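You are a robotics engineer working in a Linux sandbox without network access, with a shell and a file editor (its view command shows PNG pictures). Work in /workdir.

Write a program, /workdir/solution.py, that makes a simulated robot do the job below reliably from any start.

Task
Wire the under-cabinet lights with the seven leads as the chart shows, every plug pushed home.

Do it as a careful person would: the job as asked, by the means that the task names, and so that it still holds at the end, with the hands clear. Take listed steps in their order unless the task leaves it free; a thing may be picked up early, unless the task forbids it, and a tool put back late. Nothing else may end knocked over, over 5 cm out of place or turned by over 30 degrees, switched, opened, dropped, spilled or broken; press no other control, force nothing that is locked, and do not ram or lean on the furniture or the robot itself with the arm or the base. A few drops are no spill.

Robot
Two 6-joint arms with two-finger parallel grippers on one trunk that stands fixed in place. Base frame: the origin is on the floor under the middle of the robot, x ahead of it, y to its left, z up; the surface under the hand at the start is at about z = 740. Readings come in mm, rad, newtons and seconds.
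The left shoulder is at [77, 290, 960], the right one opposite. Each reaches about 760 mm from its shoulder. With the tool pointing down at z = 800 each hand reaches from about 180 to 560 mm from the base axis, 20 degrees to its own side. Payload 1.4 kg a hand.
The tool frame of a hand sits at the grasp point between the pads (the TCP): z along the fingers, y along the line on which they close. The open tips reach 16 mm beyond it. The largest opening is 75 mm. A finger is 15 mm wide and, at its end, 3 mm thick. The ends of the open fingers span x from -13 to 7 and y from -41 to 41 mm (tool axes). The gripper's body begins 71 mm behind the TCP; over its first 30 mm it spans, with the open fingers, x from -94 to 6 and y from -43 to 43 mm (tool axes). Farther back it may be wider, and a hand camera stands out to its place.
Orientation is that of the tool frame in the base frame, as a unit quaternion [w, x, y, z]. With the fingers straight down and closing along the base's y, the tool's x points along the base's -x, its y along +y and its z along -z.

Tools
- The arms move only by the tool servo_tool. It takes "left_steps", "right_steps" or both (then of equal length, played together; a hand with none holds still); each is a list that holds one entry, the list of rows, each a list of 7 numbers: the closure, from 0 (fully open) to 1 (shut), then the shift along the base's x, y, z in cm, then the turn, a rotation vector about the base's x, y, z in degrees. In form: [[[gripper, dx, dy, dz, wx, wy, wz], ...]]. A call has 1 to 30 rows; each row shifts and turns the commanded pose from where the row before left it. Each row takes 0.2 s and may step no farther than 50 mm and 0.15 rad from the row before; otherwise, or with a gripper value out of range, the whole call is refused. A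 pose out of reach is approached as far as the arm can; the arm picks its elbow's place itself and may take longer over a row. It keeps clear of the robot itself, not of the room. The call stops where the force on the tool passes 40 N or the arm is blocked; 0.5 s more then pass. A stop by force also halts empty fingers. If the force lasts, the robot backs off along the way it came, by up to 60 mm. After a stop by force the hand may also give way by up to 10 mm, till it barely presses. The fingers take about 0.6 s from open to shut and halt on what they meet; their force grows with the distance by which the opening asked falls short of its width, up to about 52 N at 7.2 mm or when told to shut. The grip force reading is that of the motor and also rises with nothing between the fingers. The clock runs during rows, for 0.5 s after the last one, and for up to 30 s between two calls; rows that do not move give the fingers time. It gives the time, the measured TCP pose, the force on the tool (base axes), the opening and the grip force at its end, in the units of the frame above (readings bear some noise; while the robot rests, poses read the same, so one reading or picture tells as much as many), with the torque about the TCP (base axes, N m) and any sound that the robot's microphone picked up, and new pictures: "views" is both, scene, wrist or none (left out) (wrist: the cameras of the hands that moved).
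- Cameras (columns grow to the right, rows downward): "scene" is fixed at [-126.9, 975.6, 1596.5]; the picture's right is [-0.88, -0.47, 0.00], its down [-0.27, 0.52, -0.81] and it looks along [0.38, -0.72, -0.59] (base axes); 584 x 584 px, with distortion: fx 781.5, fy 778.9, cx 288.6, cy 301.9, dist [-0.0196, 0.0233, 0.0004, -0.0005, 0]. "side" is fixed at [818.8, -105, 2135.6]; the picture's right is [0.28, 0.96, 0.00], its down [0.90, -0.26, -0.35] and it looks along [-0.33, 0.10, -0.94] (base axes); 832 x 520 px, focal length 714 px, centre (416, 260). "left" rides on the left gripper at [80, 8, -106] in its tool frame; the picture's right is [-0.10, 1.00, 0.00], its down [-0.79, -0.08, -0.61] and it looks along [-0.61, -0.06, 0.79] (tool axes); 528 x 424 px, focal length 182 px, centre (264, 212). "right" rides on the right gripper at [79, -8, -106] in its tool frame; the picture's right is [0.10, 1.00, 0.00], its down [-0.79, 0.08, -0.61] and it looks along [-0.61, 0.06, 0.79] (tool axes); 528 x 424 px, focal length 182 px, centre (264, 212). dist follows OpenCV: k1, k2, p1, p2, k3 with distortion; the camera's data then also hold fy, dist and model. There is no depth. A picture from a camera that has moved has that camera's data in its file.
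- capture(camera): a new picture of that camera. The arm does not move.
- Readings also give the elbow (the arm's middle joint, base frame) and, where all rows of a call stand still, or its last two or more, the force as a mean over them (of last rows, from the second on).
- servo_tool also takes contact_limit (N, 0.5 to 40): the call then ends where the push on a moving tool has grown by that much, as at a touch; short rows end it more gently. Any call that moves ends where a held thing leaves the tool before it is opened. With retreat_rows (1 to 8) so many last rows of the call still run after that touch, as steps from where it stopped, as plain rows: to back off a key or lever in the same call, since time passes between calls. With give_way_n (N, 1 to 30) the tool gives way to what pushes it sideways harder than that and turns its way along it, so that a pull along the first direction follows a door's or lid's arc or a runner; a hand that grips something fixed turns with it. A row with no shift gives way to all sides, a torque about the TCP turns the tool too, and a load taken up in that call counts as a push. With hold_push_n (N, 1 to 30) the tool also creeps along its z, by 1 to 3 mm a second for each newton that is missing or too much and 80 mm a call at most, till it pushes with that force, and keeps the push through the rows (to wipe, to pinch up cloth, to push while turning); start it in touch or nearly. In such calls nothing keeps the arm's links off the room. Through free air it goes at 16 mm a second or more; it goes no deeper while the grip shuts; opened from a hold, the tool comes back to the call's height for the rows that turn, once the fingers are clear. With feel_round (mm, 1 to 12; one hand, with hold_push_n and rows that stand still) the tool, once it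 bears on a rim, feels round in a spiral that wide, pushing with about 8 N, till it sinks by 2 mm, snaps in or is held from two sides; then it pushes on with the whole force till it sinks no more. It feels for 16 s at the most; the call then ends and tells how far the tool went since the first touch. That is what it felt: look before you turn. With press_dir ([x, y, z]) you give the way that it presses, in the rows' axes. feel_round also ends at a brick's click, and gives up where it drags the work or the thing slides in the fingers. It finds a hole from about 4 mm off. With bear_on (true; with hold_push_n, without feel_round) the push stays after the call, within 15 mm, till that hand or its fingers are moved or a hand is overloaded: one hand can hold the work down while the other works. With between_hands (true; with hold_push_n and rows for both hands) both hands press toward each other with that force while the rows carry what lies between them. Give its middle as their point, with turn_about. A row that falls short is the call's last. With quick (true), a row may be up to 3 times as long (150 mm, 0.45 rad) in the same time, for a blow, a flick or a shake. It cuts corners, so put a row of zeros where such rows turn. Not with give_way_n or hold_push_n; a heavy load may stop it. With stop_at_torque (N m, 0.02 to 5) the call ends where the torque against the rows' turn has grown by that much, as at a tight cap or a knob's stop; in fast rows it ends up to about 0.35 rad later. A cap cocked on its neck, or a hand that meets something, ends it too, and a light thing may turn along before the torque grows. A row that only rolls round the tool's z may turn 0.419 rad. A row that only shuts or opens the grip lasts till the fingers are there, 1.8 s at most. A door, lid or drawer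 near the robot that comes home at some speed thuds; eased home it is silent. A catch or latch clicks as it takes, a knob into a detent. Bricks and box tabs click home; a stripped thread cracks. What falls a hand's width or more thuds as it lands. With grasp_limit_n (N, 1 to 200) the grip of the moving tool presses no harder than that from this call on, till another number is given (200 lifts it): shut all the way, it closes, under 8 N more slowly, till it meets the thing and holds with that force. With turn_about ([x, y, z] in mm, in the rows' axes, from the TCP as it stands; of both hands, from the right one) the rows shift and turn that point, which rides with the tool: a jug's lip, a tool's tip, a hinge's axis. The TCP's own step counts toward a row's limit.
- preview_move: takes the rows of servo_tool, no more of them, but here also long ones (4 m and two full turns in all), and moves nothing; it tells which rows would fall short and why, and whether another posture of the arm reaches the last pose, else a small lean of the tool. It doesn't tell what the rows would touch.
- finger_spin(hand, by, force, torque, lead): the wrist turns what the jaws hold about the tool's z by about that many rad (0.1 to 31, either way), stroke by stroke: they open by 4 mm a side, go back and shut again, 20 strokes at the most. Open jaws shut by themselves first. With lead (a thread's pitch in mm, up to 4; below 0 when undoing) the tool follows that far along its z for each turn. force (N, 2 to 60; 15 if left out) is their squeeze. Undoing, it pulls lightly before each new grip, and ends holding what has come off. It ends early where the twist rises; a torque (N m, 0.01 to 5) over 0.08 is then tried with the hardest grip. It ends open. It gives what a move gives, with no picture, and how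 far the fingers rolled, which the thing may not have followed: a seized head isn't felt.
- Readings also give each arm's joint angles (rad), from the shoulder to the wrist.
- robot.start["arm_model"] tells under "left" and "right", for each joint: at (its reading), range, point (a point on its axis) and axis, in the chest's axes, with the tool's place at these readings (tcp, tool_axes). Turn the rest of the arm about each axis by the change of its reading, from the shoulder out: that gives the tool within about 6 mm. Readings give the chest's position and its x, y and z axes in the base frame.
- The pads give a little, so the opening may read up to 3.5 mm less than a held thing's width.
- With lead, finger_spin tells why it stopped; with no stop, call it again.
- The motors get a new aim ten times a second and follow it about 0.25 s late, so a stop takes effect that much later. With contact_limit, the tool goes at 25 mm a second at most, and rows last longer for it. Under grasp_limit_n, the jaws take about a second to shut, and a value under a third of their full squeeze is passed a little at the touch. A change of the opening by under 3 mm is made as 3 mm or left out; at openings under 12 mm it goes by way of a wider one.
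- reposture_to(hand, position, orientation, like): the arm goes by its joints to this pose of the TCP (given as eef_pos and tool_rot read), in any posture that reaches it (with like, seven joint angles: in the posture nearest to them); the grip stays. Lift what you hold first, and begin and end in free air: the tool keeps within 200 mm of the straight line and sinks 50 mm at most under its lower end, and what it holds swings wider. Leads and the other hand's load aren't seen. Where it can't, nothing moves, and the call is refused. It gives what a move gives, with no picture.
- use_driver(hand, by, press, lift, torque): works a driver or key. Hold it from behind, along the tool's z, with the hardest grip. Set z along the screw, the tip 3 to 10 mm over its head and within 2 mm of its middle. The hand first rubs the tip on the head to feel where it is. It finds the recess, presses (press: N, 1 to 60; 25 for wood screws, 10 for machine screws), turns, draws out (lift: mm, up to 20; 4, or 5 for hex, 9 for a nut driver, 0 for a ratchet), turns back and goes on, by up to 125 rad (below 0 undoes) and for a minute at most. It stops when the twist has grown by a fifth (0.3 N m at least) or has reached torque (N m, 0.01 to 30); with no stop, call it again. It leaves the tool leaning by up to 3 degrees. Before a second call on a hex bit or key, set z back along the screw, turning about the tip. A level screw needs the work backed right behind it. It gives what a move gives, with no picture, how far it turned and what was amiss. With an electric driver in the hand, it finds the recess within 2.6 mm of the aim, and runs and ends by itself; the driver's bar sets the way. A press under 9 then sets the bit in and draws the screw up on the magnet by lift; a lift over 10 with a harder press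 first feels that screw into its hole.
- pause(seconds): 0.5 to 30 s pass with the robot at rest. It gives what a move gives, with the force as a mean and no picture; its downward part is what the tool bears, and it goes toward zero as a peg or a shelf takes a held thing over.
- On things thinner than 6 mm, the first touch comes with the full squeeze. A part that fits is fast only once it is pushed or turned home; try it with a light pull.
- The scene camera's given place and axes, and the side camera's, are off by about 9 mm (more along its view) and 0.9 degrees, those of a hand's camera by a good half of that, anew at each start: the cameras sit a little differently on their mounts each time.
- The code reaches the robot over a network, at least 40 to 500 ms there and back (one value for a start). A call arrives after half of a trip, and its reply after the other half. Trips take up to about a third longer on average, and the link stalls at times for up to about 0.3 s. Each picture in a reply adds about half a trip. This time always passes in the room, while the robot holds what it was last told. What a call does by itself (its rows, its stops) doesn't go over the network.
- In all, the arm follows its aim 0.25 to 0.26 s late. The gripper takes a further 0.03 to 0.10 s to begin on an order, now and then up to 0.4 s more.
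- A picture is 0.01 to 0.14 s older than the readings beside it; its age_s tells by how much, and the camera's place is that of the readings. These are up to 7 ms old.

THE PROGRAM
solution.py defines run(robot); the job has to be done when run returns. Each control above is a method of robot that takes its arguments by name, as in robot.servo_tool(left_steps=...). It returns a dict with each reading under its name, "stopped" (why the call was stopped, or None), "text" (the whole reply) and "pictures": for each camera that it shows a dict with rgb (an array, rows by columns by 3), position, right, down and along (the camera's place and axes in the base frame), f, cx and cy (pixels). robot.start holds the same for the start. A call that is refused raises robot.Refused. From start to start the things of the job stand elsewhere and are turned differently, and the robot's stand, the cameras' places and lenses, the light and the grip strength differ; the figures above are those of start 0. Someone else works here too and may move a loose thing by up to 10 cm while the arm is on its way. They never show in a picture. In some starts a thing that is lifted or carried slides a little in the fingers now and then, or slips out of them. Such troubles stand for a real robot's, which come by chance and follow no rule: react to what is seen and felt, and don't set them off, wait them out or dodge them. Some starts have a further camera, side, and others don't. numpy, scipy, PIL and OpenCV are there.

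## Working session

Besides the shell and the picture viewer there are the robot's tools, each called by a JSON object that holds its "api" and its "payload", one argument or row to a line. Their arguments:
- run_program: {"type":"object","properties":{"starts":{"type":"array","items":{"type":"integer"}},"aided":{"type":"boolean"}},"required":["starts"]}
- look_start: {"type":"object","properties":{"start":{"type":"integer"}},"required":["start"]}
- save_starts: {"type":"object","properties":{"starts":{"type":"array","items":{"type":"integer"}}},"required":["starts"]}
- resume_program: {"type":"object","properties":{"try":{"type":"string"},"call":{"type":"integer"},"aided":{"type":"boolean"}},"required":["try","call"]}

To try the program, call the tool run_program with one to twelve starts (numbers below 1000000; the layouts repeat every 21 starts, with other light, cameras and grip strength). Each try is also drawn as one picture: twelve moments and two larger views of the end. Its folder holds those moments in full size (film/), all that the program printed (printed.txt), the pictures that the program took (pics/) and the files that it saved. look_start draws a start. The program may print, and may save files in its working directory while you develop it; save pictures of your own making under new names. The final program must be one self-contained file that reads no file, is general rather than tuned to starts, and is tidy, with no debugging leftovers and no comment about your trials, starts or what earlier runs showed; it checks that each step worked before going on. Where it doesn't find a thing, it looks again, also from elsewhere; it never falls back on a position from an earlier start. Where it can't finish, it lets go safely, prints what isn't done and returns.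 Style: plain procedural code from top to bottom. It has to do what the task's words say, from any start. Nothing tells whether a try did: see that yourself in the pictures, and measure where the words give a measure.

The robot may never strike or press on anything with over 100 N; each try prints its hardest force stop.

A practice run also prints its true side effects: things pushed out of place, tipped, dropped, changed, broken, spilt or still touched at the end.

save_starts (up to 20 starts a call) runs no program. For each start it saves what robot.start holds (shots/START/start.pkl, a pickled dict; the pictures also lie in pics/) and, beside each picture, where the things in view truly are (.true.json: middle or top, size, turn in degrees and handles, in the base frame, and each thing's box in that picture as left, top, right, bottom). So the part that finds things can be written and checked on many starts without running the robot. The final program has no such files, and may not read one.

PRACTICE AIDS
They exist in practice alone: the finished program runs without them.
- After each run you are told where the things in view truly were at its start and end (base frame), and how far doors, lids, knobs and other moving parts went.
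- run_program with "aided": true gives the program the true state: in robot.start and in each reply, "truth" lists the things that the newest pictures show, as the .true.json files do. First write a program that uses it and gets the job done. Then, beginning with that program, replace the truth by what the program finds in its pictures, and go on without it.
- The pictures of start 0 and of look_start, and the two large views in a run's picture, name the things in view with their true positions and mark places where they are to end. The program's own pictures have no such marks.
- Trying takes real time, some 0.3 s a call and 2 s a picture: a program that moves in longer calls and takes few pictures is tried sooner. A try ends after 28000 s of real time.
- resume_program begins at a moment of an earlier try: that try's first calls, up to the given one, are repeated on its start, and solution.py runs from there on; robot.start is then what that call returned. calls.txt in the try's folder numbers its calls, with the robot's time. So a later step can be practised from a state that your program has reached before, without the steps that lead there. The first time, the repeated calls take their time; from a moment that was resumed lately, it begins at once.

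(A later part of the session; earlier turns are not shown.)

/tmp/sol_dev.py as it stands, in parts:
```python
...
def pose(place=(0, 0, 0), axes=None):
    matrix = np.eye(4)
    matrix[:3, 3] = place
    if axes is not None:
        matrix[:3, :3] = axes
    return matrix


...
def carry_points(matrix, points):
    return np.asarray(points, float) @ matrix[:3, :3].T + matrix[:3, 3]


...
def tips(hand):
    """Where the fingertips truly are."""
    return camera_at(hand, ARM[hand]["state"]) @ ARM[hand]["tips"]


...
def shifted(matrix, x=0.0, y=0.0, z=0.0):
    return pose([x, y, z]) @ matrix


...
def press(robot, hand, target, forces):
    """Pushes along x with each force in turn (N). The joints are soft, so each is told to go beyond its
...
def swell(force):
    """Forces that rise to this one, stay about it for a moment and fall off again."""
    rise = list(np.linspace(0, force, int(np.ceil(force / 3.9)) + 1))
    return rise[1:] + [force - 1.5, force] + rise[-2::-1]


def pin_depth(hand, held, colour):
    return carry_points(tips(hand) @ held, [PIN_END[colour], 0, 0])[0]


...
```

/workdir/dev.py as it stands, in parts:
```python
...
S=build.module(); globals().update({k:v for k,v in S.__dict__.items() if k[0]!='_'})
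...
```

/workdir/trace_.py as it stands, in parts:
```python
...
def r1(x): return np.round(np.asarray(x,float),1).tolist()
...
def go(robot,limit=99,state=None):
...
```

```bash
cd /workdir; cat > lg.sh <<'E'
#!/bin/bash
# compact job-level log
grep -v 'fit share\|press\|settled\|crept\|heard: snap$\|SCENE\|blocked' runs/$1/log.txt | sed -e "s/{'tilt': \([0-9]*\).0, 'flip': \([0-9]*\).0, 'shift': \([-0-9]*\).0, 'height': \([0-9.]*\), 'gap': \([0-9]*\).0, 'room': \([-0-9.]*\), 'worth': [-0-9.]*}/t\1 f\2 s\3 h\4 g\5 r\6/" -e 's/; the commanded pose.*//' -e 's/ s[0-9.]* t[0-9.]*)/)/' -e 's/ [0-9]*s\]/]/' | cut -c1-${2:-110} | tr '\n' ' ' | sed -e 's/\[[0-9]*\]   */; /g' -e 's/\(\[[0-9]*\] JOB\)/\n\1/g'; echo
E
chmod +x lg.sh; ./lg.sh 013_start0; ./lg.sh 013_start3
```

```text
[12] JOB white (-62,331,7 -24d) -> 1 IN ; take left t35 f0 s0 h3.0 g27 r4.0 gap 13.0 [-0.7, 0.0, -3.9] ang 36.3 ; plug_in 1 IN ok 
[39] JOB white (-84,275,7 -34d) -> 2 OUT ; take left t35 f0 s0 h3.0 g27 r4.0 gap 13.0 [-2.1, 0.0, -4.0] ang 34.6 ; plug_in 2 OUT ok 
[64] JOB white (-202,-378,7 39d) -> 4 OUT ; take right t35 f0 s-3 h3.0 g27 r3.7 gap 13.0 [-4.1, -0.0, -1.4] ang 33.5 ; plug_in 4 OUT ok 
[90] JOB white (-135,-455,8 -55d) -> 5 IN ; take right t35 f0 s0 h3.0 g27 r4.0 gap 13.3 [-2.7, -0.0, -3.5] ang 34.3 ; MISSED ; MISSED ; plug_in 5 IN ok 
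[130] JOB white (-114,145,7 12d) -> hub A ; take left t35 f0 s0 h3.0 g27 r4.0 gap 13.0 [-3.4, 0.0, -3.5] ang 35.1 ; plug_in hub A ok 
[155] JOB white (-121,201,6 55d) -> 2 IN ; take left t35 f0 s0 h3.0 g27 r4.0 gap 13.0 [-1.2, 0.0, -3.8] ang 33.8 ; plug_in 2 IN ok 
[179] JOB black (-123,-287,6 3d) -> driver DC ; detour ('right', '[-160.0, 112.6, 7.0] ypr [0.0, -0.0, 0.0]') ; take right t20 f0 s0 h3.0 g27 r4.0 gap 13.0 [-0.0, 0.0, -4.0] ang 20.6 
[197] JOB white (-118,-230,7 -40d) -> 4 IN ; take right t35 f0 s0 h3.0 g27 r4.0 gap 13.3 [-3.4, 0.0, -3.9] ang 33.8 ; plug_in 4 IN ok 
[222] JOB white (-82,-187,7 40d) -> 3 OUT ; take right t35 f0 s0 h3.0 g27 r4.0 gap 13.3 [-2.2, 0.0, -4.1] ang 34.5 ; plug_in 3 OUT ok 
[247] JOB white (-125,-93,8 -88d) -> 3 IN ; detour ('left', '[-110.0, -211.0, 7.0] ypr [0.0, -0.0, 0.0]') ; take left t35 f0 s0 h3.0 g27 r4.0 gap 13.0 [-2.0, -0.0, -3.5] ang 34.6 
[263] JOB white (-104,-197,7 -45d) -> 3 IN ; take right t35 f0 s0 h3.0 g27 r4.0 gap 13.0 [-3.2, 0.0, -3.1] ang 34.6 ; plug_in 3 IN ok 
[291] JOB white (-43,-47,7 29d) -> hub B ; take right t35 f0 s0 h3.0 g27 r4.0 gap 13.3 [-2.4, -0.0, -3.2] ang 34.7 ; plug_in hub B ok 
[315] JOB blue (-72,25,8 75d) -> touch switch ; take right t35 f0 s0 h3.0 g27 r4.0 gap 13.3 [-2.5, -0.0, -4.8] ang 36.7 ; ! stopped in row 9 (right hand): the force on the tool passed its limit at 40 N (the readings are from ; ! stopped in row 9 (right hand): the force on the tool passed its limit at 40 N (the readings are from ; plug_in touch switch FAILED 
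[344] JOB blue (-26,-157,8 -16d) -> touch switch ; ! stopped in row 2 (right hand): the force on the tool passed its limit at 49 N (the readings are from ; ! stopped in row 2 (right hand): the force on the tool passed its limit at 51 N (the readings are from ; ! stopped in row 2 (right hand): the force on the tool passed its limit at 40 N (the readings are from ; take right t35 f0 s0 h3.0 g27 r4.0 gap 26.5 FAILED 
[361] JOB blue (-26,-157,8 -17d) -> touch switch ; take right t35 f0 s0 h3.0 g27 r4.0 gap 13.0 [-0.8, -0.0, -3.6] ang 38.9 ; MISSED ; MISSED ; ! stopped in row 9 (right hand): the force on the tool passed its limit at 41 N (the readings are from ; plug_in touch switch FAILED 
[405] JOB blue (-114,29,7 57d) -> hub SWITCH ; take left t35 f0 s0 h3.0 g27 r4.0 gap 13.0 [-2.0, -0.0, -3.3] ang 35.6 ; ! stopped in row 9 (left hand): the force on the tool passed its limit at 40 N (the readings are from  ; plug_in hub SWITCH FAILED 
[435] JOB blue (-198,-212,7 -70d) -> touch switch ; take left t35 f0 s0 h3.0 g27 r4.0 gap 13.0 [-2.8, -0.0, -2.9] ang 34.0 ; MISSED ; MISSED ; MISSED ; MISSED ; MISSED ; MISSED ; plug_in touch switch FAILED 
[503] JOB black (-160,62,7 47d) -> driver DC ; take left t35 f0 s0 h3.0 g27 r4.0 gap 13.3 [-2.0, 0.0, -4.1] ang 35.9 ; plug_in driver DC FAILED 

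[12] JOB white (-79,-422,7 -4d) -> 4 OUT ; take right t35 f0 s0 h3.0 g27 r4.0 gap 13.0 [-2.3, 0.0, -3.5] ang 34.5 ; plug_in 4 OUT ok 
[39] JOB white (-80,-478,7 -29d) -> 5 IN ; take right t35 f0 s0 h3.0 g27 r4.0 gap 13.0 [-0.8, -0.0, -3.9] ang 34.0 ; plug_in 5 IN ok 
[66] JOB white (-133,282,7 -12d) -> 2 OUT ; take left t35 f0 s0 h3.0 g27 r4.0 gap 13.0 [-2.7, 0.0, -3.3] ang 35.4 ; plug_in 2 OUT ok 
[93] JOB white (-107,340,7 43d) -> 1 IN ; take left t35 f0 s0 h3.0 g27 r4.0 gap 13.2 [-2.7, 0.0, -4.0] ang 33.3 ; plug_in 1 IN ok 
[119] JOB white (-65,152,7 11d) -> hub A ; take left t35 f0 s0 h3.0 g27 r4.0 gap 13.0 [-1.9, 0.0, -3.7] ang 36.9 ; ! stopped in row 9 (left hand): the force on the tool passed its limit at 40 N (the readings are from  ; plug_in hub A FAILED 
[146] JOB white (-81,-155,7 6d) -> hub B ; take right t35 f0 s0 h3.0 g27 r4.0 gap 13.0 [-2.6, -0.0, -3.4] ang 34.9 ; plug_in hub B ok 
[170] JOB white (-61,-223,7 -24d) -> 3 IN ; take right t35 f0 s0 h3.0 g27 r4.0 gap 13.0 [-4.1, -0.0, -4.0] ang 34.1 ; plug_in 3 IN ok 
[196] JOB white (-48,-111,7 1d) -> 4 IN ; take right t35 f0 s0 h3.0 g27 r4.0 gap 13.2 [-3.4, -0.0, -4.1] ang 34.7 ; plug_in 4 IN ok 
[222] JOB white (-94,-181,8 38d) -> 3 OUT ; take right t35 f0 s0 h3.0 g27 r4.0 gap 13.0 [-2.1, 0.0, -4.2] ang 39.7 ; plug_in 3 OUT ok 
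[246] JOB blue (-90,35,6 -19d) -> touch switch ; take right t35 f0 s0 h3.0 g27 r4.0 gap 13.0 [-2.3, 0.0, -3.7] ang 35.9 ; ! stopped in row 9 (right hand): the force on the tool passed its limit at 45 N (the readings are from ; plug_in touch switch FAILED 
[276] JOB blue (-69,76,7 38d) -> hub SWITCH ; take left t35 f0 s0 h3.0 g27 r4.0 gap 13.2 [-3.6, 0.0, -3.2] ang 37.2 ; ! stopped in row 10 (left hand): the force on the tool passed its limit at 41 N (the readings are from ; ! stopped in row 8 (left hand): the force on the tool passed its limit at 41 N (the readings are from  ; ! stopped in row 9 (left hand): the force on the tool passed its limit at 44 N (the readings are from  ; plug_in hub SWITCH FAILED 
[332] JOB black (-65,-293,7 -54d) -> driver DC ; detour ('right', '[-110.0, 86.8, 7.0] ypr [0.0, -0.0, 0.0]') ; take right t35 f0 s5 h3.0 g21 r-6.3 gap 13.0 [3.5, -0.0, -6.6] ang 37.6 
[351] JOB blue (-98,78,9 39d) -> hub SWITCH ; take left t35 f0 s0 h3.0 g27 r4.0 gap 13.0 [-3.3, 0.0, -3.4] ang 35.5 ; ! stopped in row 10 (left hand): the force on the tool passed its limit at 40 N (the readings are from ; ! stopped in row 8 (left hand): the force on the tool passed its limit at 41 N (the readings are from  ; ! stopped in row 10 (left hand): the force on the tool passed its limit at 40 N (the readings are from ; plug_in hub SWITCH FAILED 
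[381] JOB black (-22,-4,7 2d) -> driver DC ; take left t35 f0 s0 h3.0 g21 r-0.6 gap 21.2 FAILED 
[389] JOB black (-23,-5,9 2d) -> driver DC ; ! stopped in row 14 (left hand): the force on the tool passed its limit at 40 N (the readings are from ; take left t35 f0 s0 h3.0 g21 r-1.1 gap 21.2 FAILED 
[397] JOB blue (-29,-27,6 17d) -> hub SWITCH ; take left t35 f0 s0 h3.0 g21 r-0.7 gap 21.2 FAILED 
[405] JOB blue (-29,-27,6 17d) -> hub SWITCH ; take left t35 f0 s0 h3.0 g21 r-0.6 gap 21.2 FAILED 
[413] JOB blue (-29,-27,6 17d) -> hub SWITCH ; take left t35 f0 s0 h3.0 g21 r-2.4 gap 21.2 FAILED 
[421] JOB white (-91,213,8 60d) -> 2 IN ; take left t35 f0 s0 h3.0 g27 r4.0 gap 13.2 [-3.1, -0.0, -3.9] ang 33.9 ; MISSED ; MISSED ; plug_in 2 IN ok 
[461] JOB blue (-29,-27,6 19d) -> hub SWITCH ; take left t35 f0 s0 h3.0 g21 r-2.1 gap 21.0 FAILED 
```

```bash
cd /workdir; f(){ awk -v a=$2 -v b=$3 '{n=substr($1,2)+0; if(n>=a&&n<=b)print}' runs/$1/log.txt | sed -e 's/; the commanded pose is now the measured one//' -e 's/(the readings.*measured one//' -e 's/ [0-9]*s\]/]/' -e 's/stopped in row/r/' -e 's/ gap 13.[0-9]//' | cut -c1-${4:-130}; }; declare -f f > fn.sh; f 013_start0 322 336; f 013_start0 510 525; f 013_start3 126 140;  f 013_start3 253 268
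```

```text
[322]   take right {'tilt': 35.0, 'flip': 0.0, 'shift': 0.0, 'height': 3.0, 'gap': 27.0, 'room': 4.0, 'worth': 4.0} [-2.5, -0.0, -
[323]     fit share 0.20 moved [-1.3, -0.0, -1.5, -0.0, 1.0, 0.0] [-88.4, -147.0, 62.8] ypr [0.4, -25.9, -0.1] truth [-54.8, -145.
[328]     crept pin [0.1, -0.1, 2.3] ypr [0.0, -1.0, -0.5] F [-3.6, -1.9, 1.7]
[329]     press 11.5 -2.5 pin [1.2, 1.9, 2.1] ypr [0.2, -0.1, -0.4] F [1.3, 0.6, 2.2]
[330]     press 16.0 0.0 pin [3.5, -0.5, 1.9] ypr [0.2, -1.4, -0.9] F [-6.6, -1.6, 2.9]
[331]     press 20.0 0.0 pin [3.7, -0.9, 1.7] ypr [0.2, -1.5, -1.1] F [-7.9, -1.6, 3.7]
[332]     press 24.0 0.0 pin [3.4, -0.4, 1.7] ypr [0.2, -1.4, -1.0] F [-4.2, -1.1, 4.2]
[333]   ! r 10 (right hand): the arm was blocked
[333]     press 28.0 0.0 pin [-1.0, -4.8, 3.9] ypr [0.4, -3.3, -1.0] F [-2.6, 0.5, 0.2]
[334]   ! r 9 (right hand): the force on the tool passed its limit at 40 N (the readings are from after the stop)
[334]     press 32.0 0.0 pin [-19.7, -16.9, -20.8] ypr [0.4, -7.7, -3.5] F [-1.8, -0.4, 1.0]
[335]   ! r 9 (right hand): the force on the tool passed its limit at 40 N (the readings are from after the stop)
[335]     press 32.0 0.0 pin [-14.7, -21.6, -30.1] ypr [-0.1, -7.3, -6.0] F [-1.4, -0.5, 0.6]
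[510]     settled 0.8 [0.5, 0.5, -0.4]
[511]   take left {'tilt': 35.0, 'flip': 0.0, 'shift': 0.0, 'height': 3.0, 'gap': 27.0, 'room': 4.0, 'worth': 4.0} [-2.0, 0.0, -4.
[512]     fit share 0.67 moved [-0.5, -0.4, -0.2, -0.0, -1.6, 0.1] [-75.6, 158.9, 69.2] ypr [1.1, -20.2, 1.7] 
[517]     crept pin [0.9, -1.6, 0.5] ypr [-0.3, -0.9, -0.3] F [-4.2, -0.8, 2.9]
[518]     press 11.5 -2.5 pin [6.7, -1.0, 0.5] ypr [-0.5, 1.5, -0.0] F [0.6, -2.0, 1.2]
[519]     press 16.0 0.0 pin [7.1, -0.8, 0.3] ypr [-0.6, 0.9, 0.2] F [-7.6, 0.5, 7.3]
[520]     press 20.0 0.0 pin [7.3, -0.2, 0.4] ypr [-0.5, 0.5, 0.3] F [-7.1, -2.8, 7.7]
[521]   ! r 10 (left hand): the arm was blocked (hand on something outside)
[521]     press 24.0 0.0 pin [5.9, -1.7, 1.0] ypr [-0.8, -0.6, 0.0] F [1.8, -0.8, -4.5]
[522]   ! r 9 (left hand): the arm was blocked (hand on something outside)
[522]     press 28.0 0.0 pin [2.8, -1.5, 1.4] ypr [-1.0, -1.6, 0.1] F [-1.8, -0.4, -3.3]
[523]   ! r 10 (left hand): the arm was blocked (hand on something outside)
[523]     press 32.0 0.0 pin [3.3, -1.4, 1.3] ypr [-0.9, -1.4, 0.1] F [-3.6, 0.1, -2.2]
[524]   ! r 10 (left hand): the arm was blocked (hand on something outside)
[524]     press 32.0 0.0 pin [2.7, -1.5, 1.5] ypr [-0.8, -1.4, 0.1] F [-1.1, 0.1, -1.4]
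[126]     fit share 0.73 moved [-0.2, 0.2, 0.2, -0.1, -1.0, -0.1] [-79.8, 59.5, 71.3] ypr [-0.0, -22.2, 0.1] truth [-57.5, 58.8, 7
[131]     crept pin [-0.2, 0.3, 1.2] ypr [-0.1, -1.1, 0.3] F [-4.4, 0.6, 2.8]
[132]   !  heard: snap
[132]     press 11.5 -2.5 pin [4.4, -2.5, 1.2] ypr [-0.4, 1.0, 0.3] F [1.2, -1.4, 0.6]
[133]     press 20.0 0.0 pin [7.2, 0.1, 1.7] ypr [-0.5, 0.6, 1.1] F [-3.5, 0.6, 2.2]
[134]     press 24.0 0.0 pin [7.2, 0.1, 1.7] ypr [-0.5, 0.3, 1.2] F [-1.6, 0.3, 3.3]
[135]   ! r 10 (left hand): the arm was blocked
[135]     press 28.0 0.0 pin [7.1, 0.9, 1.8] ypr [-0.7, -0.7, 0.6] F [-1.9, -1.7, -5.0]
[136]   ! r 9 (left hand): the arm was blocked
[136]     press 32.0 0.0 pin [6.7, 0.9, 2.0] ypr [-0.3, -0.9, -0.3] F [-1.4, -0.8, -3.4]
[137]   ! r 9 (left hand): the force on the tool passed its limit at 40 N (the readings are from after the stop)
[137]     press 32.0 0.0 pin [7.3, 0.7, 2.0] ypr [-0.6, -0.4, 0.5] F [-2.7, 1.0, -2.1]
[139]   plug_in hub A FAILED
[253]     settled 0.3 [-0.1, -0.1, 0.3]
[254]   take right {'tilt': 35.0, 'flip': 0.0, 'shift': 0.0, 'height': 3.0, 'gap': 27.0, 'room': 4.0, 'worth': 4.0} [-2.3, 0.0, -3
[255]     fit share 0.79 moved [-0.4, 0.4, -0.2, 0.1, -1.5, -0.2] [-83.4, -145.5, 62.6] ypr [0.1, -23.9, -0.2] truth [-59.4, -145.
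[260]     crept pin [2.7, 0.8, -0.2] ypr [-0.0, -0.7, 0.0] F [-2.0, 0.0, 1.1]
[261]     press 11.5 -2.5 pin [6.2, 3.1, -0.8] ypr [0.1, 0.3, -0.1] F [1.7, -1.0, -1.9]
[262]     press 16.0 0.0 pin [9.0, 0.8, -0.5] ypr [0.5, -1.1, -1.1] F [-2.0, -0.2, 1.1]
[263]     press 20.0 0.0 pin [10.2, 0.7, -0.5] ypr [0.5, -1.0, -1.0] F [-1.5, 0.6, 3.5]
[264]     press 24.0 0.0 pin [11.5, 1.1, 0.1] ypr [0.1, -0.4, -0.5] F [-0.1, 0.8, 2.1]
[265]   ! r 10 (right hand): the arm was blocked (hand on something outside)
[265]     press 28.0 0.0 pin [11.3, -0.2, 0.1] ypr [-0.1, -1.5, 0.2] F [-1.5, 1.1, -3.8]
[266]   ! r 10 (right hand): the arm was blocked (hand on something outside)
[266]     press 32.0 0.0 pin [11.8, -0.3, 0.3] ypr [-0.2, -0.6, 1.0] F [-5.3, -0.4, -2.2]
[267]   ! r 9 (right hand): the force on the tool passed its limit at 45 N (the readings are from after the stop)
[267]     press 32.0 0.0 pin [11.6, -0.5, 0.4] ypr [-0.2, -0.5, 0.3] F [-2.1, 0.6, -3.8]
```

```bash
cd /workdir; . fn.sh; ./lg.sh 013_start11 90| cut -c1-330;  ./lg.sh 013_start5 90 | cut -c1-330; grep -c 'heard: snap' runs/013*/log.txt
```

```text
[12] JOB white (-131,320,7 26d) -> 1 IN ; take left t35 f0 s0 h3.0 g27 r4.0 gap 13.1 [-2.5, -0.0, -2.6] ang 35.0 ; plug_in 1 IN ok 
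[36] JOB white (-94,270,7 -39d) -> 2 OUT ; take left t35 f0 s0 h3.0 g27 r4.0 gap 13.1 [-2.5, 0.0, -3.6] ang 35.7 ; plug_in 2 OUT ok 
[63] JOB white (-72,-457,7 -22d) -> 4 OUT ; take right t35 f0 s0 h3.0 g27 r4.0 gap 13.1 [-3.1, -0.0, -3.6] ang 33.1 ; plug_in 4 OUT ok 
[89] JOB white (-93,-510,7 -42d) -> 5 IN ; take right t35 f0 s0 h3.0 g27 r4.0 gap 13.1 [-3.4, -0.0, -3.5] ang 33.0 ; MISSED ; plug_in 5 IN ok 
[123] JOB white (-163,-173,7 -20d) -> 4 IN ; take right t35 f0 s0 h3.0 g27 r4.0 gap 13.1 [-1.8, -0.0, -3.3] ang 35.9 ; plug_in 4 IN ok 
[150] JOB white (-131,-131,7 69d) -> 3 OUT ; take right t35 f0 s0 h3.0 g27 r4.0 gap 13.1 [-1.3, 0.0, -4.0] ang 33.3 ; ! stopped in row 9 (right hand): the force on the tool passed its limit at 40 N (t ; plug_in 3 OUT FAILED 
[178] JOB blue (-62,92,6 2d) -> touch switch ; take right t35 f0 s0 h3.0 g27 r4.0 gap 13.1 [-1.4, 0.0, -2.8] ang 35.1 ; plug_in touch switch FAILED 
[206] JOB black (-56,-247,6 9d) -> driver DC ; detour ('right', '[-110.0, 152.8, 7.0] ypr [0.0, -0.0, 0.0]') ; take right t35 f0 s0 h3.0 g27 r4.0 gap 13.1 [1.3, 0.0, -4.2] ang 36.0 
[225] JOB blue (-128,-94,8 -47d) -> touch switch ; take right t35 f0 s0 h3.0 g27 r4.0 gap 13.1 [-2.9, 0.0, -3.6] ang 36.7 ; MISSED ; MISSED ; MISSED ; MISSED ; MISSED ; MISSED ; plug_in touch switch FAILED 
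[285] JOB blue (-88,-159,6 -18d) -> touch switch ; take right t35 f0 s0 h3.0 g27 r4.0 gap 13.1 [-2.7, 0.0, -2.3] ang 35.0 ; MISSED ; MISSED ; MISSED ; MISSED ; MISSED ; MISSED ; plug_in touch switch FAILED 
[343] JOB blue (-91,-153,7 -14d) -> touch switch ; take right t35 f0 s0 h3.0 g27 r4.0 gap 13.1 [-2.5, 0.0, -3.6] ang 36.2 ; MISSED ; MISSED ; MISSED ; MISSED ; MISSED ; MISSED ; plug_in touch switch FAILED 
[401] JOB blue (-110,39,6 44d) -> touch switch ; take right t35 f0 s0 h3.0 g27 r4.0 gap 13.1 [-2.0, 0.0, -3.2] ang 35.2 ; MISSED ; MISSED ; MISSED ; MISSED ; MISSED ; MISSED ; plug_in touch switch FAILED 
[461] JOB blue (-88,-139,8 -177d) -> touch switch ; detour ('right', '[-110.0, -107.0, 7.0] ypr [-25.0, -0.0, 0.0]') ; take right t0 f180 s5 h6.5 g21 r1.5 gap 13.1 [-2.9, 0.0, 1.1] ang -176.7 
[479] JOB white (-110,-111,7 97d) -> 3 OUT ; take right t35 f0 s0 h3.0 g27 r4.0 gap 13.1 [-1.8, 0.0, -3.2] ang 37.7 ; MISSED ; ! stopped in row 6 (right hand): the force on the tool passed its limit at 41 N (t ; ! stopped in row 7 (right hand): the force on the tool passed its limit at 41 N (t ; ! stopped in row 6 (right hand): 
[515] JOB blue (-63,-172,6 64d) -> touch switch ; take right t35 f0 s0 h3.0 g27 r4.0 gap 13.1 [-2.0, 0.0, -2.8] ang 35.4 ; MISSED ; MISSED ; MISSED ; MISSED ; MISSED ; MISSED ; plug_in touch switch FAILED 
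[574] JOB blue (-124,-192,8 -30d) -> touch switch ; take right t35 f0 s0 h3.0 g27 r4.0 gap 13.1 [-2.6, -0.0, -3.0] ang 37.5 ; MISSED ; MISSED ; MISSED ; MISSED ; MISSED ; MISSED ; plug_in touch switch FAILED 
[635] JOB black (-73,-137,8 1d) -> driver DC ; take left t35 f0 s-3 h3.0 g21 r0.2 gap 12.5 [3.3, 0.0, 4.2] ang 38.1 ; ! stopped in row 10 (left hand): the force on the tool passed its limit at 40 N (t ; plug_in driver DC FAILED 
[665] JOB blue (-80,-128,7 135d) -> touch switch ; detour ('right', '[-160.0, -147.0, 7.0] ypr [0.0, -0.0, 0.0]') ; take right t20 f0 s0 h3.0 g27 r4.0 gap 13.1 [-1.3, 0.0, -3.0] ang 18.5 
[691] JOB white (-139,-150,6 49d) -> 3 OUT ; take right t35 f0 s0 h3.0 g27 r4.0 gap 13.1 [-2.1, -0.0, -2.6] ang 34.2 ; MISSED ; MISSED ; MISSED ; MISSED ; MISSED ; MISSED ; plug_in 3 OUT FAILED 
[749] JOB blue (-84,-287,7 -169d) -> touch switch ; detour ('right', '[-110.0, -107.2, 7.0] ypr [-25.0, -0.0, 0.0]') ; take right t0 f180 s0 h3.0 g27 r4.0 gap 13.1 [0.3, 0.0, -3.4] ang -179.3 
[767] JOB blue (-82,-108,7 -14d) -> touch switch ; take right t35 f0 s0 h3.0 g27 r4.0 gap 13.4 [-0.7, -0.0, -3.8] ang 35.9 ; MISSED ; MISSED ; MISSED ; MISSED ; MISSED ; MISSED ; plug_in touch switch FAILED 
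[827] JOB blue (-78,-146,7 160d) -> touch switch ; detour ('right', '[-160.0, -147.0, 7.0] ypr [-25.0, -0.0, 0.0]') ; take right t0 f180 s5 h6.5 g21 r1.6 gap 13.4 [-5.3, -0.0, -1.1] ang -180.0 
[846] JOB black (-73,-18,7 50d) -> driver DC ; take left t35 f0 s0 h3.0 g27 r4.0 gap 13.1 [-0.9, 0.0, -2.2] ang 35.8 ; plug_in driver DC ok 

[12] JOB white (-158,331,7 -23d) -> 1 IN ; take left t35 f0 s0 h3.0 g27 r4.0 gap 13.2 [-1.5, 0.0, -3.6] ang 35.1 ; plug_in 1 IN ok 
[38] JOB white (-169,271,7 -74d) -> 2 OUT ; take left t35 f0 s0 h3.0 g27 r4.0 gap 13.2 [-1.9, -0.0, -3.2] ang 36.1 ; plug_in 2 OUT ok 
[62] JOB white (-74,-382,7 -31d) -> 5 IN ; take right t35 f0 s0 h3.0 g27 r4.0 gap 13.2 [-2.8, 0.0, -3.3] ang 33.4 ; plug_in 5 IN ok 
[89] JOB white (-57,-347,7 10d) -> 4 OUT ; take right t35 f0 s0 h3.0 g27 r4.0 gap 13.2 [-2.6, -0.0, -3.6] ang 34.7 ; plug_in 4 OUT ok 
[115] JOB white (-101,196,7 -20d) -> 2 IN ; take left t35 f0 s0 h3.0 g27 r4.0 gap 13.2 [-0.3, 0.0, -3.8] ang 35.3 ; MISSED ; plug_in 2 IN FAILED 
[149] JOB white (-82,-92,7 -5d) -> 3 IN ; take right t35 f0 s0 h3.0 g27 r4.0 gap 12.9 [-3.0, 0.0, -4.0] ang 34.2 ; plug_in 3 IN ok 
[178] JOB white (-72,-39,7 36d) -> hub B ; take right t35 f0 s0 h3.0 g27 r4.0 gap 13.2 [-2.4, -0.0, -3.9] ang 35.3 ; plug_in hub B ok 
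[204] JOB blue (-94,10,6 -8d) -> touch switch ; take right t35 f0 s0 h3.0 g27 r4.0 gap 12.9 [-1.0, -0.0, -3.6] ang 35.9 ; plug_in touch switch FAILED 
[234] JOB white (-128,-128,7 16d) -> 4 IN ; take right t35 f0 s-6 h3.0 g21 r1.3 gap 13.2 [-7.5, 0.0, 0.3] ang 35.4 ; plug_in 4 IN ok 
[259] JOB white (-45,-140,9 13d) -> 3 OUT ; take right t35 f0 s0 h3.0 g27 r4.0 gap 13.2 [-5.6, 0.0, -4.6] ang 38.3 ; ! stopped in row 11 (right hand): the force on the tool passed its limit at 40 N ( ; MISSED ; ! stopped in row 5 (right hand): the force on the tool passed its limit at 40 N (t ; MISSED ; ! stopped in row 10 (righ
[320] JOB white (-31,-260,10 -54d) -> 3 OUT ; ! stopped in row 1 (right hand): the force on the tool passed its limit at 46 N (t ; ! stopped in row 2 (right hand): the force on the tool passed its limit at 46 N (t ; take right t35 f0 s3 h3.0 g21 r-6.3 gap 26.1 FAILED 
[337] JOB white (-32,-258,9 -56d) -> 3 OUT ; ! stopped in row 1 (right hand): the force on the tool passed its limit at 40 N (t ; ! stopped in row 1 (right hand): the force on the tool passed its limit at 40 N (t ; take right t35 f0 s5 h3.0 g21 r-6.9 gap 26.1 FAILED 
[354] JOB white (-31,-258,9 -56d) -> 3 OUT ; take right t35 f0 s5 h3.0 g21 r-7.9 gap 26.1 FAILED 
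[371] JOB white (-27,-242,8 -52d) -> 3 OUT ; ! stopped in row 1 (right hand): the force on the tool passed its limit at 43 N (t ; take right t35 f0 s3 h3.0 g21 r-20.1 gap 26.1 FAILED 
[388] JOB white (-27,-241,8 -55d) -> 3 OUT ; ! stopped in row 1 (right hand): the force on the tool passed its limit at 44 N (t ; ! stopped in row 2 (right hand): the force on the tool passed its limit at 41 N (t ; take right t35 f0 s3 h3.0 g21 r-20.3 gap 26.1 FAILED 
[405] JOB white (-27,-243,10 -52d) -> 3 OUT ; take right t35 f0 s3 h3.0 g21 r-18.8 gap 20.8 FAILED 
[413] JOB blue (-162,-118,10 126d) -> hub SWITCH ; take right t30 f0 s0 h3.0 g27 r4.0 gap 26.7 FAILED 
[421] JOB white (-25,-243,8 -52d) -> 3 OUT ; ! stopped in row 12 (right hand): the force on the tool passed its limit at 40 N ( ; take right t35 f0 s0 h3.0 g21 r-21.2 gap 20.8 FAILED 
[429] JOB white (-25,-244,9 131d) -> 3 OUT ; detour None 
[436] JOB white (-23,-243,8 -56d) -> 3 OUT ; take right t35 f0 s-6 h6.5 g27 r-20.6 gap 26.7 FAILED 
[444] JOB white (-26,-242,10 -58d) -> 3 OUT ; take right t35 f0 s0 h3.0 g21 r-20.7 gap 20.5 FAILED 
[452] JOB white (-26,-243,8 -34d) -> 3 OUT ; ! stopped in row 1 (right hand): the force on the tool passed its limit at 44 N (t ; take right t35 f0 s5 h3.0 g21 r-18.4 gap 26.1 FAILED 
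[469] JOB white (-26,-236,9 -60d) -> 3 OUT ; take right t35 f0 s-6 h3.0 g27 r-18.2 gap 27.1 FAILED 
[477] JOB white (-27,-237,8 -51d) -> 3 OUT ; take right t35 f0 s-6 h3.0 g27 r-18.7 gap 27.4 FAILED 
runs/013_start0/log.txt:10
runs/013_start11/log.txt:8
runs/013_start3/log.txt:10
runs/013_start5/log.txt:7
```

```bash
cd /workdir; . fn.sh; f 013_start11 158 170; f 013_start11 186 198;  f 013_start5 124 142; f 013_start5 212 226; f 013_start11 852 862
```

```text
[162]     crept pin [-0.6, -0.8, -1.1] ypr [-0.1, -1.3, -0.2] F [-3.3, -0.8, 2.5]
[163]     press 11.5 -2.5 pin [2.1, 0.1, 1.3] ypr [0.3, 0.2, -0.4] F [-0.9, -0.1, 4.0]
[164]     press 16.0 0.0 pin [6.7, -1.1, 1.6] ypr [0.0, 0.4, -0.6] F [-4.7, 1.2, 4.6]
[165]     press 20.0 0.0 pin [6.7, -0.1, 2.0] ypr [-0.2, 0.5, -0.5] F [-1.3, 0.7, 2.9]
[166]   ! r 9 (right hand): the arm was blocked (hand on something outside)
[166]     press 24.0 0.0 pin [6.3, -1.0, 2.0] ypr [-0.4, -0.3, -0.6] F [0.8, 0.8, -1.8]
[167]   ! r 9 (right hand): the arm was blocked (hand on something outside)
[167]     press 28.0 0.0 pin [6.4, -0.3, 2.0] ypr [-0.4, -0.7, -0.3] F [-1.2, 0.6, -3.8]
[168]   ! r 9 (right hand): the arm was blocked (hand on something outside)
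[168]     press 32.0 0.0 pin [6.3, -0.0, 2.4] ypr [-0.5, -0.6, 0.1] F [-1.2, -0.1, -3.7]
[169]   ! r 9 (right hand): the force on the tool passed its limit at 40 N (the readings are from after the stop)
[169]     press 32.0 0.0 pin [6.4, -0.2, 2.1] ypr [-0.5, -0.7, -0.0] F [-2.3, 0.5, -3.8]
[190]     crept pin [2.9, 0.3, -0.5] ypr [0.1, -0.9, -0.1] F [-1.6, -0.5, -0.5]
[191]     press 11.5 -2.5 pin [7.8, 1.6, -0.5] ypr [0.1, 1.5, 0.4] F [3.1, 1.3, -1.8]
[192]     press 16.0 0.0 pin [11.8, 0.1, 0.0] ypr [-0.3, 0.7, -0.1] F [1.0, 1.8, -1.6]
[193]     press 20.0 0.0 pin [11.6, 0.2, -0.2] ypr [-0.4, 0.6, -0.2] F [0.1, 2.2, 0.2]
[194]     press 24.0 0.0 pin [11.9, 0.1, 0.1] ypr [-0.5, 0.5, -0.3] F [0.3, 1.3, 1.0]
[195]   ! r 10 (right hand): the arm was blocked (hand on something outside)
[195]     press 28.0 0.0 pin [11.2, -0.0, -0.4] ypr [-0.6, -0.5, 0.6] F [0.0, 0.8, -3.2]
[196]   ! r 10 (right hand): the arm was blocked (hand on something outside)
[196]     press 32.0 0.0 pin [11.3, -0.0, -0.0] ypr [-0.7, -0.7, 1.3] F [-3.5, -0.1, -3.9]
[197]   ! r 10 (right hand): the arm was blocked (hand on something outside)
[197]     press 32.0 0.0 pin [10.8, -0.0, 0.0] ypr [-0.2, -0.9, 0.8] F [-3.5, 0.1, -3.0]
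[127]     crept pin [-1.4, 0.2, -4.6] ypr [-0.1, -1.3, 0.1] F [-1.8, 0.8, 0.3] gap 12.9
[127]   MISSED
[129]     fit share 0.40 moved [-0.0, 0.3, -0.3, -0.0, -0.2, -0.2] [-85.1, 278.6, 66.7] ypr [-0.4, -24.6, 0.2] truth [-74.2, 276.5
[134]     crept pin [-0.6, -0.2, 0.4] ypr [0.1, -1.6, 0.1] F [-3.1, 0.8, 1.1] gap 12.9
[135]     press 11.5 -2.5 pin [2.9, -0.0, 3.3] ypr [-0.3, 0.1, -0.2] F [3.7, -0.3, 1.1] gap 12.9
[136]     press 20.0 0.0 pin [5.2, 0.2, 2.8] ypr [-0.0, -0.5, -0.1] F [-2.7, 1.0, 2.7] gap 12.9
[137]   ! r 10 (left hand): the arm was blocked (hand on something outside)
[137]     press 24.0 0.0 pin [4.6, 0.2, 3.5] ypr [0.2, -0.7, -0.1] F [0.7, 0.6, -4.6] gap 12.9
[138]   ! r 9 (left hand): the arm was blocked (hand on something outside)
[138]     press 28.0 0.0 pin [4.8, -0.3, 3.9] ypr [-0.0, -1.0, -0.1] F [-1.2, 0.0, -3.6] gap 12.9
[139]   ! r 9 (left hand): the arm was blocked (hand on something outside)
[139]     press 32.0 0.0 pin [5.0, 0.1, 3.9] ypr [0.1, -0.7, 0.0] F [-3.2, 0.0, -3.3] gap 12.9
[140]   ! r 9 (left hand): the arm was blocked (hand on something outside)
[140]     press 32.0 0.0 pin [4.8, -0.2, 3.7] ypr [0.0, -1.3, 0.2] F [-3.4, 0.5, -2.9] gap 12.9
[142]   plug_in 2 IN FAILED
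[212]   take right {'tilt': 35.0, 'flip': 0.0, 'shift': 0.0, 'height': 3.0, 'gap': 27.0, 'room': 4.0, 'worth': 4.0} gap 12.9 [-1.0
[213]     fit share 0.44 moved [0.1, 0.1, -0.0, 0.0, -0.0, 0.0] [-75.4, -149.1, 72.3] ypr [-0.5, -22.3, -0.8] truth [-63.9, -150.5
[218]     crept pin [2.7, -0.4, -0.6] ypr [0.3, -0.4, -0.0] F [-1.9, 0.1, 0.8] gap 12.9
[219]     press 11.5 -2.5 pin [8.4, 1.3, -0.6] ypr [0.4, 2.1, -0.2] F [1.3, -0.1, 0.5] gap 12.9
[220]     press 16.0 0.0 pin [12.1, -0.7, -0.4] ypr [0.2, 0.4, -0.5] F [-3.5, 0.7, 5.3] gap 12.9
[221]     press 20.0 0.0 pin [11.9, -0.5, -0.2] ypr [0.1, 0.3, -0.6] F [0.3, 0.1, 1.4] gap 12.9
[222]   ! r 10 (right hand): the arm was blocked (hand on something outside)
[222]     press 24.0 0.0 pin [11.3, -0.5, -0.6] ypr [0.3, -0.1, -0.4] F [-0.9, 0.5, -3.7] gap 12.9
[223]   ! r 10 (right hand): the arm was blocked (hand on something outside)
[223]     press 28.0 0.0 pin [11.4, -0.6, -0.3] ypr [0.3, -0.6, -0.1] F [-1.2, -0.1, -2.4] gap 12.9
[224]   ! r 9 (right hand): the arm was blocked (hand on something outside)
[224]     press 32.0 0.0 pin [10.7, -0.2, -0.1] ypr [0.2, -0.7, 0.0] F [-2.4, 0.9, -2.8] gap 12.9
[225]   ! r 9 (right hand): the arm was blocked (hand on something outside)
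[225]     press 32.0 0.0 pin [10.8, -0.2, -0.2] ypr [0.3, -0.8, -0.3] F [-1.5, 0.3, -3.0] gap 12.9
[853]     settled 3.1 [1.9, -1.2, 2.2]
[854]   take left {'tilt': 35.0, 'flip': 0.0, 'shift': 0.0, 'height': 3.0, 'gap': 27.0, 'room': 4.0, 'worth': 4.0} [-0.9, 0.0, -2.
[855]     fit share 0.61 moved [0.7, -0.3, -0.0, -0.1, 3.0, -0.0] [-75.6, 151.9, 69.3] ypr [1.1, -24.9, 0.6] 
[860]     crept pin [-0.3, -1.0, -0.7] ypr [-0.5, -0.9, 0.2] F [-4.2, 0.1, 2.9]
[861]     press 11.5 -2.5 pin [2.7, -0.3, -0.5] ypr [0.0, 0.9, 0.6] F [1.7, -1.1, 0.8]
[862]   !  heard: snap
[862]     press 16.0 0.0 pin [8.7, -0.0, -0.1] ypr [0.3, 1.2, 0.9] F [-2.0, -0.9, 3.1]
```

```bash
cd /workdir; ls runs/013_start11/state*.pkl | head -8 | tr '\n' ' '; cat > solution.py <<'E'
import sys; sys.path.insert(0,'/workdir')
import trace_ as T
from trace_ import *
def tr(robot,place):
    r=robot.capture(camera='side' if 'side' in robot.start.get('pictures',{}) else 'scene')
    P=[t for t in r['truth'] if 'plug' in t['name']]; t=min(P,key=lambda t:np.linalg.norm(np.array(t['centre'])-[511,5,740]-place)); return t['centre'],t['yaw'],t['tilt']
def exp(robot,hand,held,colour,socket,mouth):
    home=shifted(mouth,PIN_END[colour]+SEATED_X); place=np.array([-14,SOCKETS[socket],41])
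    def show(tag,reply): print(tag,r1(carry_points(tips(hand)@held,[PIN_END[colour],0,0])-[0,SOCKETS[socket],41]),r1(ARM[hand]['force']),'snap' in reply['text'],(reply['stopped'] or '')[:50],tr(robot,place))
    for f in (16,20,24): show(f,S.press(robot,hand,home,swell(f)))
    for f in (3,5,7,9,11,14,18):
        reply=S.press(robot,hand,home,[-x for x in swell(f)]); show(-f,reply)
        if pin_depth(hand,held,colour)<4: break
    for f in (8,12,16,20): show(f,S.press(robot,hand,home,swell(f)))
    raise T.Stop
def run(robot):
    S.push_home=exp
    T.go(robot,limit=2,state='/workdir/runs/013_start11/state171.pkl')
E
```

```text
runs/013_start11/state116.pkl runs/013_start11/state143.pkl runs/013_start11/state171.pkl runs/013_start11/state199.pkl runs/013_start11/state218.pkl runs/013_start11/state278.pkl runs/013_start11/state29.pkl runs/013_start11/state336.pkl 
```

{"api": "resume_program", "payload": {
  "try": "013_start11",
  "call": 171,
  "aided": true
}}

```text
start 11: the program ran to its end; ended at 411 s after 49 calls; force stops 1, the hardest at 40 N; side effects: uc blue2 lead b is still touched; picture: runs/014_start11/film.png
truly, at the start (base frame, mm): white lead middle [303.0, 254.0, 743.0]; white plug middle [379.0, 325.0, 747.0], turned -64.0 degrees; white plug middle [406.0, 271.0, 747.0], turned -63.0 degrees; white lead middle [242.0, 177.0, 744.0]; white plug middle [345.0, 203.0, 747.0], turned -92.0 degrees; white plug middle [343.0, 146.0, 747.0], turned -92.0 degrees; blue lead middle [343.0, 123.0, 743.0]; blue plug middle [448.0, 157.0, 747.0], turned -88.0 degrees; blue plug middle [450.0, 97.0, 747.0], turned -88.0 degrees; white lead middle [266.0, -60.0, 743.0]; white plug middle [349.0, 3.0, 747.0], turned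 -68.0 degrees; white plug middle [370.0, -51.0, 747.0], turned -71.0 degrees; white lead middle [262.0, -106.0, 745.0]; white plug middle [369.0, -112.0, 747.0], turned -108.0 degrees; white plug middle [347.0, -168.0, 747.0], turned -110.0 degrees; black lead middle [356.0, -289.0, 743.0]
truly, at the end (base frame, mm): white lead middle [402.0, 311.0, 761.0]; white plug middle [497.0, 380.0, 782.0], turned -89.0 degrees; white plug middle [497.0, 243.0, 782.0], turned -89.0 degrees; white lead middle [264.0, 111.0, 743.0]; white plug middle [347.0, 204.0, 747.0], turned -68.0 degrees; white plug middle [370.0, 21.0, 747.0], turned -117.0 degrees; blue lead middle [380.0, -33.0, 753.0]; blue plug middle [430.0, 123.0, 747.0], turned -32.0 degrees; blue plug middle [485.0, -146.0, 774.0], turned -89.0 degrees; white lead middle [270.0, -60.0, 743.0]; white plug middle [358.0, -6.0, 747.0], turned -71.0 degrees; white plug middle [370.0, -51.0, 747.0], turned -71.0 degrees; white lead middle [397.0, -296.0, 763.0]; white plug middle [495.0, -266.0, 783.0], turned -90.0 degrees; white plug middle [496.0, -323.0, 781.0], turned -90.0 degrees; black lead middle [356.0, -289.0, 743.0]
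16 [11.8, 0.4, -0.4] [-1.5, -0.1, 0.9] False  ([497.0, -142.0, 782.0], -90.0, 91)
20 [12.0, 0.2, -0.4] [-3.2, 0.6, -0.4] False  ([497.0, -142.0, 782.0], -90.0, 90)
24 [12.0, 0.2, 0.0] [-2.0, 1.4, 3.0] False  ([497.0, -142.0, 782.0], -90.0, 91)
-3 [11.9, 0.2, 0.2] [-0.2, 0.5, -2.4] False  ([497.0, -142.0, 782.0], -90.0, 91)
-5 [12.3, -0.2, -0.2] [-1.4, -0.5, -1.5] False  ([497.0, -142.0, 782.0], -90.0, 91)
-7 [12.0, 0.2, -0.5] [-2.3, -0.9, 0.0] False  ([497.0, -142.0, 782.0], -90.0, 91)
-9 [12.2, -0.1, -0.3] [-2.0, 0.3, -0.2] False  ([497.0, -142.0, 782.0], -89.0, 91)
-11 [12.3, -0.2, -0.2] [-3.4, -0.6, -0.7] False  ([497.0, -142.0, 782.0], -89.0, 91)
-14 [10.3, -0.1, -0.5] [-3.2, -1.3, -0.4] False  ([495.0, -142.0, 782.0], -89.0, 90)
-18 [1.1, -4.6, -8.0] [-0.8, 0.6, -1.2] False  ([485.0, -146.0, 775.0], -89.0, 93)
8 [0.9, -4.4, -8.1] [0.2, 1.0, -1.9] False  ([485.0, -146.0, 775.0], -89.0, 93)
12 [1.1, -4.8, -8.1] [-1.3, 1.4, -0.8] False  ([485.0, -146.0, 775.0], -89.0, 92)
16 [0.9, -4.4, -8.5] [-0.9, 0.7, -0.2] False  ([485.0, -146.0, 774.0], -89.0, 93)
20 [1.1, -4.5, -8.4] [-0.9, 1.3, -0.9] False  ([485.0, -146.0, 774.0], -89.0, 93)
taken 5 scenes 1 real 124
```

```bash
cd /workdir; . fn.sh; for s in 11 0 3 5; do echo $s; grep -A1 'heard' runs/013_start$s/log.txt | grep -v '^--' | grep -v 'heard: snap$' | cut -c1-125 | sed -e 's/ [0-9]*s\]  */] /' -e 's/press //' -e 's/ F .*//' ; done
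```

```text
11
[25] 16.0 0.0 pin [9.4, 1.5, 0.6] ypr [-0.1, 0.7, -0.1]
[52] 24.0 0.0 pin [8.2, -1.7, 0.7] ypr [-0.1, -0.0, 0.0]
[78] 16.0 0.0 pin [8.5, -0.1, 0.8] ypr [0.1, 0.5, 0.1]
[112] 16.0 0.0 pin [7.8, -2.3, 2.6] ypr [-0.3, 0.3, -0.1]
[139] 28.0 0.0 pin [8.4, -1.2, 1.5] ypr [-0.8, -0.3, 0.3]
[261] fit share 0.29 moved [0.2, 0.0, 0.1, -0.0, 0.4, 0.0] [-76.8, -151.0, 70.6] ypr [-0.6, -22.2, -1.8] 
[732] fit share 0.25 moved [1.1, 0.0, 1.3, 0.0, -1.0, -0.0] [-63.4, -271.9, 56.1] ypr [0.4, -20.1, 0.1] 
[862] 16.0 0.0 pin [8.7, -0.0, -0.1] ypr [0.3, 1.2, 0.9]
0
[28] 20.0 0.0 pin [7.2, 0.9, 0.9] ypr [-0.2, 0.3, 0.4]
[53] 20.0 0.0 pin [6.8, 1.1, 2.0] ypr [-0.3, 0.5, 0.1]
[79] 20.0 0.0 pin [8.5, 1.4, 1.2] ypr [0.1, 0.7, 0.2]
[119] 20.0 0.0 pin [6.9, -0.4, 1.5] ypr [-0.1, -0.3, 0.0]
[144] 20.0 0.0 pin [7.0, -2.9, 0.5] ypr [-0.4, 0.5, -0.2]
[168] 20.0 0.0 pin [7.3, -0.4, 1.5] ypr [-0.3, 0.6, -0.1]
[211] 20.0 0.0 pin [8.0, -0.4, 2.4] ypr [0.1, 0.1, -0.0]
[236] 20.0 0.0 pin [7.3, 0.1, 1.0] ypr [-0.0, 0.1, -0.1]
[280] 24.0 0.0 pin [7.7, 1.2, 1.4] ypr [0.1, 0.5, 0.2]
[304] 20.0 0.0 pin [6.9, 0.4, 1.9] ypr [0.1, 0.4, -0.4]
3
[28] 20.0 0.0 pin [8.2, -0.6, -1.1] ypr [0.1, 0.3, -0.0]
[55] 20.0 0.0 pin [6.3, -1.3, 1.9] ypr [-0.0, -0.2, 0.1]
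[82] 24.0 0.0 pin [8.4, 0.4, 1.3] ypr [0.0, 0.3, 0.2]
[108] 20.0 0.0 pin [7.5, 0.0, 2.8] ypr [0.1, -0.0, -0.1]
[132] 11.5 -2.5 pin [4.4, -2.5, 1.2] ypr [-0.4, 1.0, 0.3]
[159] 20.0 0.0 pin [7.7, 1.1, 0.8] ypr [0.2, -0.2, -0.5]
[185] 20.0 0.0 pin [7.7, 0.9, 1.3] ypr [0.2, -0.3, -0.3]
[211] 20.0 0.0 pin [6.9, -0.4, 2.9] ypr [0.1, -0.3, -0.4]
[235] 20.0 0.0 pin [6.8, 1.6, 1.0] ypr [0.3, -0.6, -0.4]
[450] 20.0 0.0 pin [7.4, -0.7, 2.5] ypr [-0.2, 0.2, 0.3]
5
[27] 20.0 0.0 pin [8.5, 0.1, 1.4] ypr [-0.1, 0.3, 0.1]
[51] 20.0 0.0 pin [8.6, 0.3, 0.7] ypr [-0.1, 0.5, -0.2]
[78] 24.0 0.0 pin [7.5, -2.7, 1.7] ypr [-0.1, 0.3, -0.2]
[104] 20.0 0.0 pin [8.1, -0.4, 1.5] ypr [0.1, 0.2, 0.2]
[167] 32.0 0.0 pin [8.4, 1.5, 1.2] ypr [0.3, -0.4, 0.2]
[193] 20.0 0.0 pin [7.9, -0.2, 1.3] ypr [0.5, 0.5, -0.6]
[248] 20.0 0.0 pin [8.1, 0.2, -0.5] ypr [-0.9, 0.5, 0.2]
```

```bash
cd /workdir; . fn.sh; f 013_start11 232 261 | grep -v 'fit share'; f 013_start11 724 732; f 013_start0 412 428
```

```text
[232]   take right {'tilt': 35.0, 'flip': 0.0, 'shift': 0.0, 'height': 3.0, 'gap': 27.0, 'room': 4.0, 'worth': 4.0} [-2.9, 0.0, -3
[238]     crept pin [-26.0, -6.9, -6.5] ypr [0.7, -7.2, -2.6] F [-25.2, -5.9, 23.9]
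[238]   MISSED
[245]     crept pin [-25.9, -8.4, -5.4] ypr [0.5, -7.3, -3.3] F [-22.0, -5.3, 25.4]
[245]   MISSED
[252]     crept pin [-23.8, -6.3, -10.3] ypr [0.8, -6.6, -2.2] F [-18.5, -2.8, 16.4]
[252]   MISSED
[259]     crept pin [-23.4, -6.4, -10.4] ypr [0.8, -6.8, -2.4] F [-19.1, -4.5, 20.3]
[259]   MISSED
[260]   !  heard: snap
[725]     fit share 0.64 moved [-0.2, -0.1, -0.3, 0.0, -0.8, 0.1] [-64.5, -270.5, 54.1] ypr [0.8, -20.3, 0.5] 
[730]     crept pin [-18.6, 0.3, -12.8] ypr [-0.3, -5.5, -0.7] F [-8.6, 0.2, 0.8]
[730]   MISSED
[731]   !  heard: snap
[732]     fit share 0.25 moved [1.1, 0.0, 1.3, 0.0, -1.0, -0.0] [-63.4, -271.9, 56.1] ypr [0.4, -20.1, 0.1] 
[412]     settled 1.0 [-0.6, 0.8, 0.1]
[413]   take left {'tilt': 35.0, 'flip': 0.0, 'shift': 0.0, 'height': 3.0, 'gap': 27.0, 'room': 4.0, 'worth': 4.0} [-2.0, -0.0, -3
[414]     fit share 0.77 moved [0.0, -0.5, 0.1, -0.0, -0.8, 0.2] [-92.0, -24.6, 64.1] ypr [0.4, -23.5, 0.2] truth [-61.3, -23.1, 6
[419]     crept pin [2.1, -0.9, -0.4] ypr [-0.0, -0.6, 0.1] F [-4.2, 1.5, 1.9]
[420]     press 11.5 -2.5 pin [4.3, -4.0, -0.7] ypr [0.6, 2.0, 0.1] F [3.9, 0.1, -1.0]
[421]     press 16.0 0.0 pin [8.5, -1.9, -0.2] ypr [0.3, 1.6, 0.7] F [0.8, -0.3, 1.2]
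[422]     press 20.0 0.0 pin [8.1, -3.1, -0.0] ypr [0.4, 1.0, 0.8] F [2.5, -0.6, -0.9]
[423]     press 24.0 0.0 pin [10.0, -3.3, -0.2] ypr [0.1, 1.8, 0.5] F [2.0, -1.4, -1.1]
[424]     press 28.0 0.0 pin [9.7, -3.8, -0.3] ypr [-0.1, 1.7, 0.6] F [1.9, -1.5, 0.2]
[425]   ! r 11 (left hand): the arm was blocked (hand on something outside)
[425]     press 32.0 0.0 pin [11.4, -0.6, 0.5] ypr [-0.5, 0.5, -0.1] F [-0.5, 0.4, -3.0]
[426]   ! r 9 (left hand): the force on the tool passed its limit at 40 N (the readings are from after the stop)
[426]     press 32.0 0.0 pin [11.0, -0.6, 0.1] ypr [-0.8, -0.2, -0.0] F [-0.7, 0.2, -3.0]
[428]   plug_in hub SWITCH FAILED
```

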